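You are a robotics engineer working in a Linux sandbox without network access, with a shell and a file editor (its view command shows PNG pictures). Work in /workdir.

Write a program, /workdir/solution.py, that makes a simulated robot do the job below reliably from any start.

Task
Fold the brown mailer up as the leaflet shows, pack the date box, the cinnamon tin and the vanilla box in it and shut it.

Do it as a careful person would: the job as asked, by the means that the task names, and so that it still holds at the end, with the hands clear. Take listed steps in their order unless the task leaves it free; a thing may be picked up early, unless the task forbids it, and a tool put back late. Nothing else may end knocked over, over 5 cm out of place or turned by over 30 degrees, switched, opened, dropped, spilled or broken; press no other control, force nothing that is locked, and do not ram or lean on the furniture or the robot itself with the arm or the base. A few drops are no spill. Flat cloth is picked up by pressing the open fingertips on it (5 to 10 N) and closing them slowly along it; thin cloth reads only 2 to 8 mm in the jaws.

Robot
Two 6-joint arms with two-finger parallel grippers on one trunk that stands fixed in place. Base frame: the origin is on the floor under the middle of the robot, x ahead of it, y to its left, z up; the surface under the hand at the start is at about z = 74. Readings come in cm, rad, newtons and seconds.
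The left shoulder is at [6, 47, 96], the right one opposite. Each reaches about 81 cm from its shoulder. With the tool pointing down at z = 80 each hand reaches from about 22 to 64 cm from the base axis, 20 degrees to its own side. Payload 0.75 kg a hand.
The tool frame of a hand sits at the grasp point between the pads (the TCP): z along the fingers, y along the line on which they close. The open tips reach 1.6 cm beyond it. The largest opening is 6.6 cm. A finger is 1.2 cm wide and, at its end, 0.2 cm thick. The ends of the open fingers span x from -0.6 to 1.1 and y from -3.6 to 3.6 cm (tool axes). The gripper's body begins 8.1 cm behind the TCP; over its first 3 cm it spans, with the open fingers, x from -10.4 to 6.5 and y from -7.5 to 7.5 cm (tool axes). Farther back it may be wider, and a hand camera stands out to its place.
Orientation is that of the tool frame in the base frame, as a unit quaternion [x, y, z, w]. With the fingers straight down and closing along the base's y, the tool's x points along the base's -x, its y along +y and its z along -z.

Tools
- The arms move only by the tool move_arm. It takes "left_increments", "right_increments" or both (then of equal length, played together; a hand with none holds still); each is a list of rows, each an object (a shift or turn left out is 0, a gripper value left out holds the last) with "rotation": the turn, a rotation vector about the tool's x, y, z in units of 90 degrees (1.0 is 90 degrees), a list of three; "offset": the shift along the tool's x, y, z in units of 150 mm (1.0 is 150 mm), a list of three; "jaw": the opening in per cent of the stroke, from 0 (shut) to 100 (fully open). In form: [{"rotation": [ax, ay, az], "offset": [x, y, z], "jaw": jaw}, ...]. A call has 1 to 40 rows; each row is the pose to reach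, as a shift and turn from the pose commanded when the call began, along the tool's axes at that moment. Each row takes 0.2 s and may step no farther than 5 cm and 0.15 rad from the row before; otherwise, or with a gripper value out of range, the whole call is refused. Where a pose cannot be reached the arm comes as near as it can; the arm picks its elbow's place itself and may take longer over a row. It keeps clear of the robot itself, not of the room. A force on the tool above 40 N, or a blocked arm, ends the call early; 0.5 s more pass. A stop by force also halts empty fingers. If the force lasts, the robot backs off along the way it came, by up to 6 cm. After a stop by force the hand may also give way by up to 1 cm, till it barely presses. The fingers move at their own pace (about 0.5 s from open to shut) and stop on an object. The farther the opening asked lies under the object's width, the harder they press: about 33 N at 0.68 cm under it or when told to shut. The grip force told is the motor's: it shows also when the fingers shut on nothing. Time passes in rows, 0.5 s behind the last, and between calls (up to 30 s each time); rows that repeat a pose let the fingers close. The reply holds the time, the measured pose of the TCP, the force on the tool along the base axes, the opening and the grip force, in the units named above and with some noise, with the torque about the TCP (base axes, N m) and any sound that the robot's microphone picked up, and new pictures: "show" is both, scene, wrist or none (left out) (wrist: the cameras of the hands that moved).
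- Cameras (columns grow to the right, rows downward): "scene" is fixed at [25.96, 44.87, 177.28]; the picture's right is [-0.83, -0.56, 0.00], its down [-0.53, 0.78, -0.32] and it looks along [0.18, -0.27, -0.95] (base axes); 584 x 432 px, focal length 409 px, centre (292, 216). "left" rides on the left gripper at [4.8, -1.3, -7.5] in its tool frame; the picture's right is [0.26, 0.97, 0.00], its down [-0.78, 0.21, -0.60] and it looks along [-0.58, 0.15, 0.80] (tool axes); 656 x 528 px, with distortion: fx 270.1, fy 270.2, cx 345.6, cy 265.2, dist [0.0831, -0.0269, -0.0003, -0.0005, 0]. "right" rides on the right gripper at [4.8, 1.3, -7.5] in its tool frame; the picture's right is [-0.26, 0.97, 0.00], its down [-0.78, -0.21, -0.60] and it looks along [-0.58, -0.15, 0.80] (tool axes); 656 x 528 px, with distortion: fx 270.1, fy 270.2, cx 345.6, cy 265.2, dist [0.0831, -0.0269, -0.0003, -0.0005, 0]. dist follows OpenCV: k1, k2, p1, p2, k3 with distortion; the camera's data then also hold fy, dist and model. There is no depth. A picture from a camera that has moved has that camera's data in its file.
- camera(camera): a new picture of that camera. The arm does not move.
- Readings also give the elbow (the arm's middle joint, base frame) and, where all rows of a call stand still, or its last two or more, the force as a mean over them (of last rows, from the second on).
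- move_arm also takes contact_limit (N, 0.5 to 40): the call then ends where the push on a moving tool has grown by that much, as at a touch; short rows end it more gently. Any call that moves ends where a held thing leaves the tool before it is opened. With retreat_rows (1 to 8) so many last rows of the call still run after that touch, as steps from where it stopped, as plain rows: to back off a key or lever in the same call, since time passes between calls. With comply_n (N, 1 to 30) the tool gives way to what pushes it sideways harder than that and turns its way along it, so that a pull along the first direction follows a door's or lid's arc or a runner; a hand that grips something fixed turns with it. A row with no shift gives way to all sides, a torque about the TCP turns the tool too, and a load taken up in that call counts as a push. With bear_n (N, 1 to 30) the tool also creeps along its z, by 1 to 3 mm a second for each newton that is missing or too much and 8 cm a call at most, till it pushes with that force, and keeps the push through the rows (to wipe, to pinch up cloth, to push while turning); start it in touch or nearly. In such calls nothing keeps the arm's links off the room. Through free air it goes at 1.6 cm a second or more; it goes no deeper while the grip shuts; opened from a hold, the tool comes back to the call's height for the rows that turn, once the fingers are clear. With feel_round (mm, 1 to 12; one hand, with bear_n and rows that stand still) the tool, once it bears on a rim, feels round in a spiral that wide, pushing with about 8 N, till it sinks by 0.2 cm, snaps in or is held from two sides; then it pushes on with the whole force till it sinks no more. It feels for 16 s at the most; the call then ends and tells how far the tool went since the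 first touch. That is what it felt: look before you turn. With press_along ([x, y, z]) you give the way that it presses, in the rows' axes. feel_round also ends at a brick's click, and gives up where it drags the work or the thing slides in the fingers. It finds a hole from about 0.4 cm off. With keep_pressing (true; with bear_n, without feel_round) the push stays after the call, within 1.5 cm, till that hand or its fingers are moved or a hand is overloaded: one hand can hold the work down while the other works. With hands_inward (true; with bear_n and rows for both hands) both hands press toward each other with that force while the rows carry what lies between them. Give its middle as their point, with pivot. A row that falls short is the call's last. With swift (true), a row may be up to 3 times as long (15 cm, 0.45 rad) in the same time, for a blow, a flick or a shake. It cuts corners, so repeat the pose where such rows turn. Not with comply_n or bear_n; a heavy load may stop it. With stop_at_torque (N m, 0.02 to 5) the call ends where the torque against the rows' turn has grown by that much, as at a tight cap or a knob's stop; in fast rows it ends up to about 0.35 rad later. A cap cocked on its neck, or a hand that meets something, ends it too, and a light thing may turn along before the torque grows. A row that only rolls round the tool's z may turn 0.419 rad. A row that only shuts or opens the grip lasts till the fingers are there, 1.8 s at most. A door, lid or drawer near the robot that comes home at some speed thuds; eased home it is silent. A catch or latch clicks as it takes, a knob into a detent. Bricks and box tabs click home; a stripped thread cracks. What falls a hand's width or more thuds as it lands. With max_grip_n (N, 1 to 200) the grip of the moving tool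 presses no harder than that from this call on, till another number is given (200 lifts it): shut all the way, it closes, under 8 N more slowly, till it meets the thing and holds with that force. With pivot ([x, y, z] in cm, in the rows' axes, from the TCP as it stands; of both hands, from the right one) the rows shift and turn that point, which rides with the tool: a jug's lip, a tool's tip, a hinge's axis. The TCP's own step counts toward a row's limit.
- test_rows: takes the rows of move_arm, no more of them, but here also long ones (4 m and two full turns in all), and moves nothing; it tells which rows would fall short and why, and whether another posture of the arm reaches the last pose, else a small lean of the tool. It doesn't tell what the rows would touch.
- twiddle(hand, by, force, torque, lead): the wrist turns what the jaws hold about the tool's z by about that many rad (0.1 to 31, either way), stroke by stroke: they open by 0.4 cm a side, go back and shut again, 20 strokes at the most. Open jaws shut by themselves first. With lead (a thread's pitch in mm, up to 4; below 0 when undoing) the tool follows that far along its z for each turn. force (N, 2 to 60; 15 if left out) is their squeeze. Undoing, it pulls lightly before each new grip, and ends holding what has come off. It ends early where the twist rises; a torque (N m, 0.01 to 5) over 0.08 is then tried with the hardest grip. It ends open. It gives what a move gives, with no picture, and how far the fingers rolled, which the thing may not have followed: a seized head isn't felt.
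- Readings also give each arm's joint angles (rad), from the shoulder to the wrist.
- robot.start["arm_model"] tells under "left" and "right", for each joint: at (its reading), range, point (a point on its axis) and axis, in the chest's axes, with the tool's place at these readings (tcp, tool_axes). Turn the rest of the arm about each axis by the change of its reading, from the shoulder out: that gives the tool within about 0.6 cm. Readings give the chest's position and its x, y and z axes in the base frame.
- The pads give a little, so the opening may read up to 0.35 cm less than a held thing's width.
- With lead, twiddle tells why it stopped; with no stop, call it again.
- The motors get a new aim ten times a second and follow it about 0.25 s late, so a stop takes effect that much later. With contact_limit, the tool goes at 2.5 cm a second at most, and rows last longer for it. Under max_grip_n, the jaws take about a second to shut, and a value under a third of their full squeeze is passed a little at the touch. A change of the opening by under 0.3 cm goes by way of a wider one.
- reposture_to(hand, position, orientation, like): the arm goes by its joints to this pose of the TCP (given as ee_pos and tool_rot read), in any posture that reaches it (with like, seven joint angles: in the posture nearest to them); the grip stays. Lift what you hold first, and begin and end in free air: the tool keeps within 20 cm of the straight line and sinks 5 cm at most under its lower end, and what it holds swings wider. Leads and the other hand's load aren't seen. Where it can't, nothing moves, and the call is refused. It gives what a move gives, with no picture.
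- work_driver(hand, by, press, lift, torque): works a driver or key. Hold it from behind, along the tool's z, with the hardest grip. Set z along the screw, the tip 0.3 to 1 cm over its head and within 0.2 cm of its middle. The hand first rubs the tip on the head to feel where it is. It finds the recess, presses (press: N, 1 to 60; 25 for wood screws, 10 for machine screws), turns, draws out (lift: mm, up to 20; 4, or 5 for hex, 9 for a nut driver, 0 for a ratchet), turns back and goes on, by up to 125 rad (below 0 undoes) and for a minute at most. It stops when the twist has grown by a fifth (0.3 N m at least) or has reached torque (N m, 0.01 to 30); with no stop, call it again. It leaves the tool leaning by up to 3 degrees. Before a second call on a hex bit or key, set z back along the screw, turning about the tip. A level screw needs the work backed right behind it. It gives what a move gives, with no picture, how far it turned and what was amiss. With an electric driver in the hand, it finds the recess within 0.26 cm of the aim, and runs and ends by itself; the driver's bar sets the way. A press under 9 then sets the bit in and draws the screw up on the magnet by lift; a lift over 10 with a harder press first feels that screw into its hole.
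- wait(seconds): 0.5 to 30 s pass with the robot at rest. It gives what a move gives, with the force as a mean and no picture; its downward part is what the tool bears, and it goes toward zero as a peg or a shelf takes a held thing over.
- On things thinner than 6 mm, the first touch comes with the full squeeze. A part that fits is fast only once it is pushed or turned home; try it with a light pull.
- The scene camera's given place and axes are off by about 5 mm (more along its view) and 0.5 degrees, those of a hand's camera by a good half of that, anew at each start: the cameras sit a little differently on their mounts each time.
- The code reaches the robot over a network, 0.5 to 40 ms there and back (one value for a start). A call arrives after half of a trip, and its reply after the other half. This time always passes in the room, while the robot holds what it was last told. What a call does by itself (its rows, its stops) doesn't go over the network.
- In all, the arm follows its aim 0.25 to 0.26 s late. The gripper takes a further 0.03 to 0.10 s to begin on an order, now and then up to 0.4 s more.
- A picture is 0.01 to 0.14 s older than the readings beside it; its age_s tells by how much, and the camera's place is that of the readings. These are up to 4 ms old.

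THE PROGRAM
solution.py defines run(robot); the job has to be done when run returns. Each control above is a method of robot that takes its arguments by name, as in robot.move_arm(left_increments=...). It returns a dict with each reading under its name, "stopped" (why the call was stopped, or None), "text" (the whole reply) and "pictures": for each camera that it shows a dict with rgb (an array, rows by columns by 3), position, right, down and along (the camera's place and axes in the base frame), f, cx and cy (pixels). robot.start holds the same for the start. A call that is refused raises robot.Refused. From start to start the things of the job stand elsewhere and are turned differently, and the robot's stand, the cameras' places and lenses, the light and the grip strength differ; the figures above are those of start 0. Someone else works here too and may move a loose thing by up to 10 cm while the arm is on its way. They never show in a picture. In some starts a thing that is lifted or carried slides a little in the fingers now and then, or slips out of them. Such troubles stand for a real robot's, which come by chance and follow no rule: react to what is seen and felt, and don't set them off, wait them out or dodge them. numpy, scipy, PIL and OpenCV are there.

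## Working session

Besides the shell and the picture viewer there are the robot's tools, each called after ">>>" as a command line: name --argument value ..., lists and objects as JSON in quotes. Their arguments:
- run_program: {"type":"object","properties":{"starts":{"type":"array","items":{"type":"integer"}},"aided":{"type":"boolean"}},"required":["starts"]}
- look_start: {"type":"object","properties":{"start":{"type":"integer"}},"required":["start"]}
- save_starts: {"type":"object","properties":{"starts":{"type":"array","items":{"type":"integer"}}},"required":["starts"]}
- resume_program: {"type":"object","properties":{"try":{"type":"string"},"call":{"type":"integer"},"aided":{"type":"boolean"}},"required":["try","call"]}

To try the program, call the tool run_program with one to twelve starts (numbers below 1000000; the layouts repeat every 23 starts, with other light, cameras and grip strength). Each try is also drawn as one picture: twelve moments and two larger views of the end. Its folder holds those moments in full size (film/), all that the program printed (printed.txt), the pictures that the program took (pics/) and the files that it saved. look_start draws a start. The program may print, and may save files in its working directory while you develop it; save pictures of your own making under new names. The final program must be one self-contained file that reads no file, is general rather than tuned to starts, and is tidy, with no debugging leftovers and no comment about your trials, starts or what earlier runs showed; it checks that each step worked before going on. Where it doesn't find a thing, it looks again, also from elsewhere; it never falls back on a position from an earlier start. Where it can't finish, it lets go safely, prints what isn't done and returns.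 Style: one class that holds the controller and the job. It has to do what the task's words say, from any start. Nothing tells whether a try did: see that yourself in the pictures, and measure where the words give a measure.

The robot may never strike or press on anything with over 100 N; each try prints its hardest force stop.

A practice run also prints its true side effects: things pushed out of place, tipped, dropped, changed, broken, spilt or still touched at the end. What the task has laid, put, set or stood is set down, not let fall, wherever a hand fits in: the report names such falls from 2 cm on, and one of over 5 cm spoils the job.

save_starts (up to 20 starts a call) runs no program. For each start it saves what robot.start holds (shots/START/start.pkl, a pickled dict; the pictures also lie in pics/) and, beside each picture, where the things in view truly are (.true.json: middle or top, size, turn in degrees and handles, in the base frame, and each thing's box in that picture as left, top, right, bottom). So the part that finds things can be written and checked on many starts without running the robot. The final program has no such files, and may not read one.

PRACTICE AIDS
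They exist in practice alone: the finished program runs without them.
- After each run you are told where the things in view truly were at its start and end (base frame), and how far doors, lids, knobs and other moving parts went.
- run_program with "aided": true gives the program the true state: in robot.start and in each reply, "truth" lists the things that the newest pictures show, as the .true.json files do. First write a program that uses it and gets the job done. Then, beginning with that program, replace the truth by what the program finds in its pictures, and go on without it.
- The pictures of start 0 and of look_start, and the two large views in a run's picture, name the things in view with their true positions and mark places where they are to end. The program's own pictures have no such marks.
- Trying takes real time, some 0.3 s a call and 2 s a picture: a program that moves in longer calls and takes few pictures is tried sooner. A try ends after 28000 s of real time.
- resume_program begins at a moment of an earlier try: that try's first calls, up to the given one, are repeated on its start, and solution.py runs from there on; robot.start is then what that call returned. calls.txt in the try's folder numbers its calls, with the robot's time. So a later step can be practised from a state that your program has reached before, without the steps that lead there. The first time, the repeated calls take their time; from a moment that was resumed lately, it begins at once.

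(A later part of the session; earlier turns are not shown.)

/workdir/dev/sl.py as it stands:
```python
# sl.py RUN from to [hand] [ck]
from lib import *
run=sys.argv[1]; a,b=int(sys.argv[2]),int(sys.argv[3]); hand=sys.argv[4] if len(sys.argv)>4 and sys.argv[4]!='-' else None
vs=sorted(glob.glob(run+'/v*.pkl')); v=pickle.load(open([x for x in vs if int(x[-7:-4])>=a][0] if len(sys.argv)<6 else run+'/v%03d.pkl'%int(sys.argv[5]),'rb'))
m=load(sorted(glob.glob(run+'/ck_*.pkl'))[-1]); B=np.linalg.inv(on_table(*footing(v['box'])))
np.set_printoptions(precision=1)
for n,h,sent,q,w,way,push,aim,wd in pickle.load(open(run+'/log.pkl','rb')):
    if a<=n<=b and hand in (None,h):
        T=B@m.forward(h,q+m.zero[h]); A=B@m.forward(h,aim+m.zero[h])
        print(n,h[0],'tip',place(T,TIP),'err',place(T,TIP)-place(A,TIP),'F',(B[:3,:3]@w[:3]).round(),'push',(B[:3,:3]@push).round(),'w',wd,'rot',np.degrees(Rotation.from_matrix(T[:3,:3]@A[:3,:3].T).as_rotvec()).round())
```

```bash
cd /workdir/dev; for a in "69 198 215" "78 283 300" "79 205 217" "76 193 204" "75 194 207"; do set -- $a; echo == $1; python3 sl.py ../runs/070_start$1 $2 $3 left | sed 's/ rot.*//; s/push \[[^]]*\]//' | sed -n '2,9p'; done
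```

```text
== 69
202 l tip [-15.   -1.9  12.6] err [ 0.3  0.  -0. ] F [-2.  3. -0.]  w 6.55
203 l tip [-9.1 -1.8  4.5] err [-0.   0.1  0.1] F [ 1. -0.  4.]  w 4.44
204 l tip [-9.7 -1.7  3.8] err [-0.1  0.2  0.3] F [-0.  1.  4.]  w 2.15
205 l tip [-10.1  -1.7   3.8] err [-0.2  0.2  0.2] F [-0.  4.  0.]  w 1.27
206 l tip [-10.2  -1.7   3.9] err [-0.   0.2  0.3] F [1. 1. 1.]  w 0.86
207 l tip [-10.3  -1.6   3.8] err [-0.1  0.2  0.2] F [-1. -4.  7.]  w 0.87
208 l tip [-10.4  -1.6   3.7] err [-0.2  0.2  0.2] F [-3. -3.  8.]  w 1.14
209 l tip [-10.5  -1.5   3.8] err [-0.3  0.4  0.3] F [-4. -4.  4.]  w 1.51
== 78
287 l tip [-14.8  -1.8  12.6] err [ 0.5  0.1 -0.1] F [-1. -1. -1.]  w 6.57
288 l tip [-8.7 -1.4  4.8] err [0.3 0.4 0.4] F [3. 0. 8.]  w 4.45
289 l tip [-8.8 -1.3  4.6] err [0.8 0.5 1.1] F [ 4. -8. 24.]  w 3.26
290 l tip [-8.8 -1.3  4.6] err [1.  0.5 1. ] F [ 6. -4. 19.]  w 3.2
291 l tip [-9.  -1.4  4.6] err [1.2 0.5 1. ] F [ 6. -4. 18.]  w 2.96
292 l tip [-9.2 -1.3  4.5] err [1.  0.5 0.9] F [  4. -11.  22.]  w 2.57
293 l tip [-9.5 -1.2  4.4] err [0.7 0.6 0.9] F [ 0. -9. 21.]  w 2.51
294 l tip [-9.7 -1.2  4.3] err [0.4 0.6 0.8] F [-1. -8. 18.]  w 2.48
== 79
209 l tip [-15.1  -1.7  12.7] err [ 0.2 -0.1  0. ] F [-1. -0. -1.]  w 6.58
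210 l tip [-8.6 -1.1  5.1] err [0.4 0.4 0.8] F [ 1. -4. 15.]  w 4.46
211 l tip [-8.8 -1.1  5. ] err [0.8 0.5 1.5] F [ -0. -12.  31.]  w 3.97
212 l tip [-8.8 -1.1  5. ] err [1.1 0.4 1.4] F [  2. -10.  26.]  w 3.96
213 l tip [-8.9 -1.   5. ] err [1.4 0.6 1.4] F [ 4. -8. 25.]  w 3.76
214 l tip [-9. -1.  5.] err [1.2 0.6 1.5] F [ -0. -16.  32.]  w 3.61
215 l tip [-9.2 -1.   4.9] err [1.1 0.6 1.4] F [ -1. -13.  29.]  w 3.56
217 l tip [-8.8 -0.5  5.7] err [0.3 0.3 0.5] F [-1. -1.  2.]  w 5.29
== 76
197 l tip [-14.4  -1.   12.6] err [ 0.4  0.1 -0. ] F [-1.  2. -1.]  w 6.54
198 l tip [-8.4 -0.9  4.6] err [0.1 0.1 0.3] F [-0.  0.  3.]  w 4.33
199 l tip [-9.3 -0.7  3.9] err [-0.2  0.3  0.4] F [-2.  2.  5.]  w 1.92
200 l tip [-9.3 -0.9  3.8] err [0.  0.2 0.2] F [-0.  2.  1.]  w 1.92
201 l tip [-9.7 -0.8  3.9] err [-0.1  0.2  0.3] F [-2. -0.  6.]  w 1.1
202 l tip [-9.8 -0.8  3.8] err [-0.2  0.2  0.3] F [-1. -6. 10.]  w 0.91
203 l tip [-9.9 -0.8  3.8] err [-0.2  0.2  0.2] F [-1.  2.  3.]  w 0.84
204 l tip [-9.9 -0.8  3.8] err [-0.2  0.2  0.2] F [0. 3. 3.]  w 0.83
== 75
198 l tip [-14.3  -0.5  12.7] err [ 0.4 -0.   0.1] F [-1. -0. -1.]  w 6.57
199 l tip [-8.2 -0.6  4.6] err [0.2 0.2 0.2] F [1. 0. 3.]  w 4.41
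200 l tip [-9.  -0.5  3.8] err [0.  0.2 0.3] F [1. 2. 3.]  w 2.12
201 l tip [-9.1 -0.5  3.8] err [0.2 0.3 0.2] F [ 2.  3. -0.]  w 1.97
202 l tip [-9.3 -0.5  3.9] err [0.3 0.2 0.3] F [3. 2. 2.]  w 1.48
203 l tip [-9.3 -0.5  4. ] err [0.3 0.2 0.5] F [-1. -6.  9.]  w 1.57
204 l tip [-9.8 -0.5  4. ] err [-0.2  0.2  0.5] F [-3. -4.  9.]  w 1.13
205 l tip [-9.9 -0.4  3.9] err [-0.3  0.3  0.4] F [-4. -4.  9.]  w 1.5
```

```bash
cd /workdir/dev; grep -v "^==\|touch_down" ../runs/070_start69/log.txt | sed -n '/\[219\] roll_side/,/\[250\] t/p' | cut -c1-200; python3 sl.py ../runs/070_start69 232 241 left | sed 's/ rot.*//'; echo; grep -v "^==" ../runs/070_start71/log.txt | head -30 | cut -c1-190; echo;  grep -v "^==" ../runs/070_start78/log.txt | sed -n '/rock_back/,/\[179\] t/p' | cut -c1-190
```

```text
   [219] roll_side (36.6 28.7 -102) moved [-0.1 -0.1  0. ] [0. 0. 1.] back=82 Louter=47 Ltop=83 Linner=22  ERR [ 0.1 -0.1 -0.1] [0. 0. 0.] Lfrontear 90 not 96 Linner 72 not 22
!! [219] t=382 the left wall locked: the left wall is not locked (lock_side>roll_side)
   [223] recover (36.7 28.7 -103) moved [0. 0. 0.] [0. 0. 0.] front=88 back=82 Lfrontear=91 Lbackear=92 Louter=47 Ltop=83 Linner=22 Rbackear=-18  ERR [ 0.1 -0.1 -0.1] [0. 0. 0.] Linner 72 not 22
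   [225] hold_front (36.7 28.7 -102) moved [0. 0. 0.] [0. 0. 0.]   ERR [ 0.1 -0.1 -0.1] [0. 0. 0.] Linner 72 not 22
   [235] right_back (36.5 28.9 -101) moved [-0.1 -0.2  0. ] [0. 0. 1.] back=92
   [240] STOPPED stopped in row 5 (left hand): the force on the tool passed its limit at 54 N (the readings are from after the stop); the commanded pose is now the measured one
!! [240] t=421 the left wall locked: stopped in row 5 (left hand): the force on the tool passed its limit at 54 N (the readings (lock_side>roll_side)
   [244] recover (37.0 28.6 -104) moved [0.2 0.6 0. ] [ 0.  0. -2.] front=89 back=92 Louter=51 Ltop=82 Linner=23 Rbackear=-16  ERR [ 0.   0.  -0.1] [0. 0. 0.] Lfrontear 96 not 91 Linner 74 not 23
   [246] hold_front (36.9 28.6 -103) moved [ 0.  -0.2  0. ] [0. 0. 0.]   ERR [ 0.  -0.1 -0.1] [0. 0. 0.] Lfrontear 96 not 91 Linner 74 not 23
   [250] STOPPED stopped in row 5 (left hand): the force on the tool passed its limit at 44 N (the readings are from after the stop); the commanded pose is now the measured one
!! [250] t=438 the left wall locked: stopped in row 5 (left hand): the force on the tool passed its limit at 44 N (the readings (lock_side>roll_side)
232 l tip [-10.9   5.7  12.3] err [-0.1 -0.1 -0.2] F [ 0.  3. -0.] push [0. 0. 0.] w 0.01
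233 l tip [-13.9   8.4  18.2] err [-0.  -0.  -0.1] F [ 1. -4. -0.] push [0. 0. 0.] w 0.01
236 l tip [-29.6 -11.4  26. ] err [-0.1 -0.1 -0. ] F [-1.  1.  0.] push [0. 0. 0.] w 6.63
239 l tip [-10.   -1.2   7.3] err [-1.3  0.7  0.8] F [-9. -4. 18.] push [-1. -0. -2.] w 6.56
241 l tip [-9.9 -1.   7.3] err [ 0. -0. -0.] F [ 1. -0.  3.] push [0. 0. 0.] w 6.39

   [58] _reached (39.5 23.0 -65) moved [-0.1  0.   0. ] [0. 0. 0.] 
   [62] touch_down (39.5 23.0 -65) moved [0. 0. 0.] [0. 0. 0.] 
   [68] scoop_ear (39.5 23.0 -65) moved [0. 0. 0.] [0. 0. 0.] 
   [87] ploughed 22 l tip [-13.5  11.3   5.7] err [-0.1  0.  -0.2] F [ 0.9  3.1 -1.2] w 6.58
   [88] scoop_ear (39.6 22.6 -64) moved [ 0.5 -0.2  0. ] [0. 0. 1.]   ERR [ 0.1 -0.1 -0.1] [0. 0. 0.] Lbackear 16 not 22
   [101] crease_back (42.2 26.7 -101) moved [-0.6  1.   0.3] [-3.  0.  8.] back=90  ERR [0.  0.  0.2] [-4.  0.  0.] Lbackear -9 not 0
   [110] creased 176 l tip [-10.4   2.    2.8] err [0.1 0.6 1.1] F [ 1.6 -3.2 31.6] w 0.45
   [116] crease_back (40.4 27.7 -105) moved [-0.7 -1.9  3.3] [25. -4. -3.] back=66  ERR [-0.2 -1.2  2.5] [25.  0.  2.] back 92 not 66 Lwing 8 not 0
!! [116] t=162 the back wall up: the mailer has no clear way (crease_back>carry)
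   [129] recover (41.5 25.0 -96) moved [2.5 2.2 0. ] [0. 0. 8.] front=0 back=76 Lbackear=-12 Rbackear=-34  ERR [ 0.1  0.1 -0.1] [0. 1. 0.] Lwing 6 not 0
   [135] begin (41.5 25.0 -96) moved [0. 0. 0.] [0. 0. 0.]   ERR [ 0.1  0.1 -0.1] [0. 1. 0.] Lbackear -15 not -5 Lwing 6 not 0
   [139] crease_back (42.5 24.8 -97) moved [1.2 1.9 0.3] [ 1.  1. 12.] back=88  ERR [0.2 0.  0.2] [1. 1. 0.] Lbackear -13 not 0 Lwing 6 not 0
!! [144] t=213 the back wall up: the left hand cannot reach (crease_back)
   [154] recover (42.5 24.8 -97) moved [0. 0. 0.] [0. 0. 0.] front=3 back=90 Lbackear=-12 Rbackear=-4  ERR [0.1 0.  0. ] [0. 0. 0.] Lwing 6 not 0
   [160] begin (42.5 24.8 -97) moved [0. 0. 0.] [0. 0. 0.]   ERR [0.1 0.  0. ] [0. 0. 0.] Lwing 6 not 0
   [164] crease_back (42.7 24.7 -96) moved [1.1 2.2 1.6] [ 8.  5. 13.] back=82  ERR [ 0.3 -0.1  1.5] [8. 4. 0.] back 89 not 82 Lbackear -14 not 0 Lwing 6 not 0 Rbackear -35 not 0
!! [170] t=251 the back wall up: the left hand cannot reach (crease_back)
   [183] recover (44.9 23.7 -86) moved [0.8 2.3 0. ] [0. 0. 9.] front=-2 back=85 Lbackear=-19 Rbackear=-26  ERR [ 0.1 -0.1  0. ] [0. 0. 0.] Lwing 6 not 0
   [189] begin (45.0 23.7 -86) moved [0. 0. 0.] [0. 0. 0.]   ERR [0.1 0.  0. ] [0. 0. 0.] Lwing 6 not 0
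   [193] crease_back (44.2 23.7 -86) moved [1.6 4.  2.5] [13.  8. 22.] back=84  ERR [ 0.3 -0.4  2.2] [14.  5.  0.] back 89 not 84 Lbackear -30 not -7 Lwing 6 not 0 Rbackear -35 not -26
   [194] STOPPED stopped in row 7 (left hand): the force on the tool passed its limit at 40 N (the readings are from after the stop); the commanded pose is now the measured one
!! [194] t=286 the back wall up: stopped in row 7 (left hand): the force on the tool passed its limit at 40 N (the readings (crease_back)
   [203] recover (45.3 23.6 -87) moved [ 0.4  0.4 -2.6] [-15.  -5.   0.] front=4 back=85 Lbackear=-22 Rbackear=-26  ERR [0.1 0.  0. ] [0. 0. 0.] Lwing 6 not 0
   [209] begin (45.3 23.6 -87) moved [0. 0. 0.] [0. 0. 0.]   ERR [0.1 0.  0. ] [0. 0. 0.] Lwing 6 not 0
   [213] crease_back (44.3 23.8 -87) moved [1.5 4.  0.3] [ 2.  1. 22.] back=88  ERR [ 0.1 -0.1  0. ] [1. 0. 0.] Lbackear -32 not -10 Lwing 6 not 0 Rbackear -38 not -26
!! [218] t=321 the back wall up: the left hand cannot reach (crease_back)

   [133] rock_back (39.1 26.1 -83) moved [1.6 2.3 1. ] [ 5.  3. 13.] back=89  ERR [ 0.2 -0.1  0.7] [5. 3. 0.] Lbackear -4 not 9
   [135] rock_back (42.9 26.0 -71) moved [0.5 1.4 1.1] [ 5. -9.  8.] back=71  ERR [-0.1  0.  -0.1] [-1.  0.  0.] Lbackear 26 not 33 Louter 5 not 0 Rbackear -6 not -15
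!! [135] t=200 the left wall locked: the right hand cannot get to its work (lock_side>raise_front>pinch>begin)
   [145] recover (42.0 25.0 -68) moved [0.6 0.3 0. ] [0. 0. 3.] front=8 back=76 Lbackear=5 Rbackear=-15
   [152] touch_down (42.0 25.0 -68) moved [0. 0. 0.] [0. 0. 0.] 
   [162] fetch (35.7 28.0 -97) moved [0.  0.2 0. ] [0. 0. 3.] back=81
   [167] begin (35.6 28.0 -97) moved [0. 0. 0.] [0. 0. 0.] 
   [171] rock_back (35.8 27.5 -95) moved [0.4 0.2 0.1] [0. 0. 2.] 
   [173] rock_back (37.9 27.4 -94) moved [0.  0.1 0.1] [ 2. -1.  0.] back=57  ERR [ 0.2  0.1 -1.5] [14. -1. -1.] back 74 not 57 Rbackear -2 not -15
!! [179] t=274 the left wall locked: the front is not in the right hand (lock_side>raise_front>pinch>grip)
   [218] rock_back (35.7 27.6 -95) moved [0.4 0.2 0.2] [-2.  0.  3.] 
   [220] rock_back (39.3 27.3 -93) moved [0.1 0.5 1.8] [-11.  -2.   0.] back=70  ERR [0.1 0.  0. ] [ 0.  0. -1.] Rbackear -2 not -15
   [233] raise_front (36.5 27.7 -93) moved [-0.4  0.1  0. ] [0. 0. 1.] back=74 Lbackear=4 Rbackear=-12
   [235] hold_front (36.5 27.6 -93) moved [0.2 0.  0. ] [0. 0. 0.] 
   [238] hold_front (38.1 28.0 -96) moved [ 0.1 -0.4  0. ] [0. 0. 0.] 
   [247] fold_ear (38.1 28.0 -96) moved [0. 0. 0.] [0. 0. 0.] Lbackear=90 Lwing=0
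   [260] fold_ear (38.3 28.0 -98) moved [0.  0.2 0. ] [ 0.  0. -2.] Lfrontear=99 Lwing=0
   [262] raise_flap (38.4 27.9 -97) moved [ 0.   0.  -0.2] [3. 1. 0.]   ERR [ 0.   0.1 -0.7] [5. 0. 0.] front 77 not 82
   [273] raise_flap (38.6 27.8 -98) moved [0.2 0.3 0. ] [0. 0. 0.] Louter=44
   [283] right_back (38.4 27.9 -97) moved [-0.1 -0.2  0. ] [0. 0. 1.] back=93
   [299] rolled: clicks 0 l tip [-9.8 -0.8  4.2] err [0.3 0.7 0.6] F [0.5 4.2 3.3] w 0.81
   [304] roll_side (38.7 27.8 -97) moved [0.1 0.3 0. ] [ 0.  0. -1.] back=81 Louter=52 Ltop=15 Linner=89  ERR [ 0.  -0.1 -0.1] [0. 0. 0.] Lfrontear 90 not 99 Linner 73 not 89
!! [304] t=512 the left wall locked: the left wall is not locked (lock_side>roll_side)
   [308] recover (38.7 27.8 -97) moved [0. 0. 0.] [0. 0. 0.] front=90 back=81 Lfrontear=97 Lbackear=93 Louter=52 Ltop=15 Linner=87 Rbackear=-12  ERR [ 0.  -0.1 -0.1] [0. 0. 0.] Lfrontear 90 
   [310] hold_front (38.7 27.8 -97) moved [0. 0. 0.] [0. 0. 0.]   ERR [ 0.  -0.2 -0.1] [0. 0. 0.] Lfrontear 90 not 97 Linner 73 not 87
   [320] right_back (38.4 27.9 -96) moved [ 0.  -0.2  0. ] [0. 0. 2.] back=91  ERR [ 0.1 -0.1 -0.1] [0. 0. 0.] Lfrontear 90 not 97 Lbackear 87 not 93
   [324] STOPPED stopped in row 6 (left hand): the force on the tool passed its limit at 46 N (the readings are from after the stop); the commanded pose is now the measured one
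!! [324] t=551 the left wall locked: stopped in row 6 (left hand): the force on the tool passed its limit at 46 N (the readings (lock_side>roll_side)
   [328] recover (39.4 27.7 -100) moved [0.1 0.9 0. ] [ 0.  0. -4.] front=89 back=91 Louter=57 Ltop=24 Linner=78 Rbackear=-11  ERR [-0.3 -0.1 -0.1] [0. 0. 0.] 
   [330] hold_front (39.1 27.9 -99) moved [-0.2 -0.3  0. ] [0. 0. 1.]   ERR [-0.4 -0.2 -0.1] [0. 0. 0.] 
   [334] STOPPED stopped in row 5 (left hand): the force on the tool passed its limit at 42 N (the readings are from after the stop); the commanded pose is now the measured one
!! [334] t=568 the left wall locked: stopped in row 5 (left hand): the force on the tool passed its limit at 42 N (the readings (lock_side>roll_side)
```

```bash
cd /workdir/runs; for s in 75 76 77 82; do echo == $s; grep -v "^==\|touch_down\| begin " 070_start$s/log.txt | sed -n '/fold_wing/,$p' | grep "packed at\|slid\|tucked\|lid scan\|!!\|STOP\|heard\|down" | cut -c1-150; done; grep -h "back=" 070_start*/log.txt | grep "raise_front\|fold_ear\|raise_flap\|hold_front" | sed 's/.*\] \([a-z_]*\) .* back=\([0-9]*\).*/\1 \2/' | sort | awk '{a[$1]=a[$1]" "$2} END{for(k in a) print k,a[k]}'
```

```text
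== 75
   [353] slid -0.00 r tip [-0.   1.2 10.4] err [-0.  -0.  -0.2] F [-1.9 -5.3  0.1] w 4.92
   [355] down r tip [-0.1  1.2  0.7] err [-0.1 -0.  -0.1] F [-2.1 -4.9  3. ] w 4.92
   [358] packed at [-0.1  0.1  1.6] r tip [-0.1  1.3 10. ] err [-0.1  0.1 -0.5] F [ 0.4  0.5 -1.9] w 5.59
   [376] slid -0.12 r tip [ 0.2  1.4 10.6] err [0.2 0.2 0.1] F [-3.3 -6.5  0.5] w 4.39
   [378] down r tip [0.1 1.2 2.9] err [0.1 0.  0.4] F [-0.5 -2.   4.1] w 4.39
   [381] packed at [0.1 0.2 1.6] r tip [-0.1  1.1 10.4] err [-0.1 -0.1 -0.1] F [-0.6  0.4 -2.4] w 5.09
   [404] slid -0.90 r tip [ 0.  -0.1 10.7] err [0.  0.1 0.2] F [-1.9 -6.1  0. ] w 2.82
   [406] down r tip [ 1.  -0.3  4.8] err [ 0.1 -0.   0.2] F [ 0.  -0.4  3. ] w 2.82
   [409] packed at [ 0.7 -0.5 -0. ] r tip [ 1.  -0.5 10.3] err [ 0.1 -0.2 -0.2] F [ 0.8 -1.4 -2. ] w 3.64
   [433] lid scan (33.3 12.0 -4) lid=2 flap=45 {'lid': 1.6, 'flap': None} 
   [446] tucked l tip [ 0.1 -2.1 11.4] err [ 0.1 -0.1  0. ] F [-3.   4.1  5.7] w 4.97
   [446] tucked r tip [-0.1 -5.3  8.5] err [-0.1 -0.2 -0.4] F [ 0.4 -1.9  0.6] w 0.0
   [448] lid scan (33.4 11.8 -4) lid=74 flap=83 {'lid': 64.1, 'flap': 100.4} [-0.  -0.1]
   [460] lid scan (33.3 11.9 -3) lid=87 flap=67 {'lid': None, 'flap': None} 
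== 76
   [351] slid 0.07 r tip [ 0.   1.1 10.7] err [ 0.  -0.1  0.1] F [-2.3 -5.4 -0.1] w 4.92
   [353] down r tip [-0.1  1.1  0.8] err [-0.1 -0.1 -0.1] F [-1.7 -4.9  1.9] w 4.92
   [356] packed at [-0.1  0.3  1.6] r tip [-0.1  1.2 10.2] err [-0.1  0.  -0.4] F [ 1.2  1.6 -1.5] w 5.59
   [375] slid -0.15 r tip [ 0.1  0.9 10.6] err [ 0.1 -0.3  0.1] F [-3.4 -5.6 -0.6] w 4.36
   [377] down r tip [0.1 1.  2.5] err [ 0.1 -0.2 -0. ] F [0.9 0.6 0.7] w 4.36
   [380] packed at [ 0.1 -0.   1.6] r tip [-0.1  1.2 10.2] err [-0.1 -0.  -0.4] F [ 0.3  0.5 -2.7] w 5.05
   [401] slid -0.38 r tip [-0.  -0.3 10.4] err [-0.  -0.  -0.1] F [-3.3 -5.2  0.5] w 2.82
   [403] down r tip [ 0.4 -0.2  4.8] err [0.  0.  0.1] F [-0.2  2.1  0.2] w 2.82
   [406] packed at [ 0.3 -0.3 -0. ] r tip [ 0.3 -0.3 10.3] err [-0.  -0.1 -0.3] F [-0.6 -0.7 -1.5] w 3.61
   [431] lid scan (33.3 11.6 -2) lid=3 flap=45 {'lid': 1.4, 'flap': None} 
   [444] tucked l tip [ 0.3 -1.8 11.4] err [0.3 0.2 0.1] F [-2.5  5.7  3.4] w 4.99
   [444] tucked r tip [ 0.3 -5.3  8.5] err [ 0.3 -0.3 -0.4] F [ 1.8 -0.9 -0.4] w 0.0
   [446] lid scan (33.4 11.5 -2) lid=65 flap=103 {'lid': 66.2, 'flap': 100.3} [-0.2 -0.4]
   [458] lid scan (33.4 11.7 -1) lid=91 flap=83 {'lid': None, 'flap': None} 
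== 77
   [352] slid 0.00 r tip [-0.   1.1 10.4] err [-0.  -0.1 -0.2] F [-3.1 -5.4 -0.6] w 4.9
   [354] down r tip [-0.1  1.   0.7] err [-0.1 -0.2 -0.1] F [-3.  -5.3  1.4] w 4.9
   [357] packed at [0.  0.1 1.6] r tip [ 0.2  1.3 10.1] err [ 0.2  0.1 -0.4] F [ 0.5 -0.1 -1.4] w 5.61
   [376] slid 0.08 r tip [-0.1  1.3 10.8] err [-0.1  0.1  0.3] F [-2.4 -5.5 -0.3] w 4.4
   [378] down r tip [-0.3  1.2  2.7] err [-0.3 -0.   0.1] F [0.1 0.7 3.5] w 4.4
   [381] packed at [-0.2  0.2  1.6] r tip [-0.1  1.3 10.1] err [-0.1  0.1 -0.4] F [-0.1 -0.5 -1.5] w 5.1
   [404] slid -1.35 r tip [ 0.1 -0.4 10.5] err [ 0.1 -0.1  0. ] F [-2.9 -6.7 -0.3] w 2.7
   [406] down r tip [ 1.6 -0.3  4.8] err [ 0.2 -0.   0.2] F [-0.3  0.7  0.4] w 2.7
   [409] packed at [ 1.2 -0.6 -0. ] r tip [ 1.6 -0.3 10.1] err [ 0.2 -0.1 -0.4] F [ 1.5  2.  -0.7] w 3.62
   [433] lid scan (33.2 12.0 -3) lid=2 flap=44 {'lid': 1.0, 'flap': None} 
   [446] tucked l tip [ 0.1 -2.  11.5] err [0.1 0.  0.2] F [-2.4  5.5  5.9] w 5.02
   [446] tucked r tip [ 0.1 -5.2  8.6] err [ 0.1 -0.1 -0.3] F [ 0.1 -1.8 -0.4] w 0.0
   [448] lid scan (33.4 11.6 -4) lid=68 flap=98 {'lid': 64.4, 'flap': 100.4} [ 0.2 -0.1]
   [460] lid scan (33.2 11.4 -3) lid=42 flap=98 {'lid': None, 'flap': None} 
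!! [460] t=829 the lid shut: the lid is not shut (shut_lid)
   [468] lid scan (33.3 11.4 -3) lid=90 flap=93 {'lid': None, 'flap': None} 
   [483] lid scan (33.3 11.4 -3) lid=91 flap=92 {'lid': None, 'flap': None} 
== 82
   [360] slid -0.00 r tip [ 0.1  1.2 10.7] err [0.1 0.  0.1] F [-2.6 -6.   0.4] w 4.92
   [362] down r tip [-0.   1.2  0.8] err [-0.  0. -0.] F [-1.3 -2.6 -0.1] w 4.92
   [365] packed at [-0.   0.3  1.6] r tip [-0.   1.1 10.1] err [-0.  -0.1 -0.4] F [ 0.2  0.2 -1.9] w 5.63
   [384] slid 0.01 r tip [ 0.1  1.2 10.7] err [ 0.1 -0.   0.2] F [-2.1 -5.1 -0.5] w 4.4
   [386] down r tip [-0.   1.1  2.5] err [-0.  -0.1 -0. ] F [-0.3  0.9  0.9] w 4.4
   [389] packed at [-0.   0.1  1.6] r tip [-0.1  1.2 10.1] err [-0.1  0.  -0.5] F [ 0.3  0.7 -1.3] w 5.12
   [411] slid 0.53 r tip [ 0.1 -0.3 10.6] err [0.1 0.  0.1] F [-2.4 -5.2 -0.1] w 2.86
   [413] down r tip [-0.5 -0.4  4.5] err [ 0.  -0.1 -0.1] F [-1.2 -2.5  2.3] w 2.86
   [416] packed at [ 0.3 -0.5  0. ] r tip [-0.5 -0.3 10. ] err [-0.  -0.1 -0.5] F [ 0.6  0.3 -1.8] w 3.65
   [440] lid scan (32.9 11.5 -6) lid=2 flap=44 {'lid': None, 'flap': None} 
   [453] tucked l tip [ 0.1 -2.  11.6] err [0.1 0.  0.3] F [-3.8  4.8  5.4] w 5.03
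   [453] tucked r tip [-0.1 -5.1  8.4] err [-0.1 -0.1 -0.4] F [ 1.1 -2.2 -0.9] w 0.0
   [455] lid scan (32.9 10.4 -6) lid=57 flap=107 {'lid': 63.2, 'flap': 100.3} [-0.1 -0.8]
   [467] lid scan (33.1 11.1 -6) lid=92 flap=75 {'lid': None, 'flap': None} 
raise_front  69 69 71 72 73 73 74 74 74 75 76
hold_front  74 74
raise_flap  87
fold_ear  80 80 81 81 82 82 83 83 83
```

```bash
cd /workdir; ls; wc -l src/*.py; ls runs | tail -20
```

```text
dev
pics
runs
shots
solution.py
src
src_ctx10a
src_ctx11a
src_ctx12a
src_ctx13a
src_ctx14a
src_ctx2
src_ctx9a
start0
   257 src/p0_head.py
   187 src/p1_arm.py
   148 src/p2_see.py
   205 src/p3_way.py
   205 src/p4_track.py
   165 src/p5_fold.py
   178 src/p6_work.py
   600 src/p7_job.py
     4 src/p9_run.py
  1949 total
063_start28
063_start50
064_start28
065_start28
066_start28
067_start28
068_start28
069_start28
070_start69
070_start70
070_start71
070_start72
070_start73
070_start75
070_start76
070_start77
070_start78
070_start79
070_start80
070_start82
```

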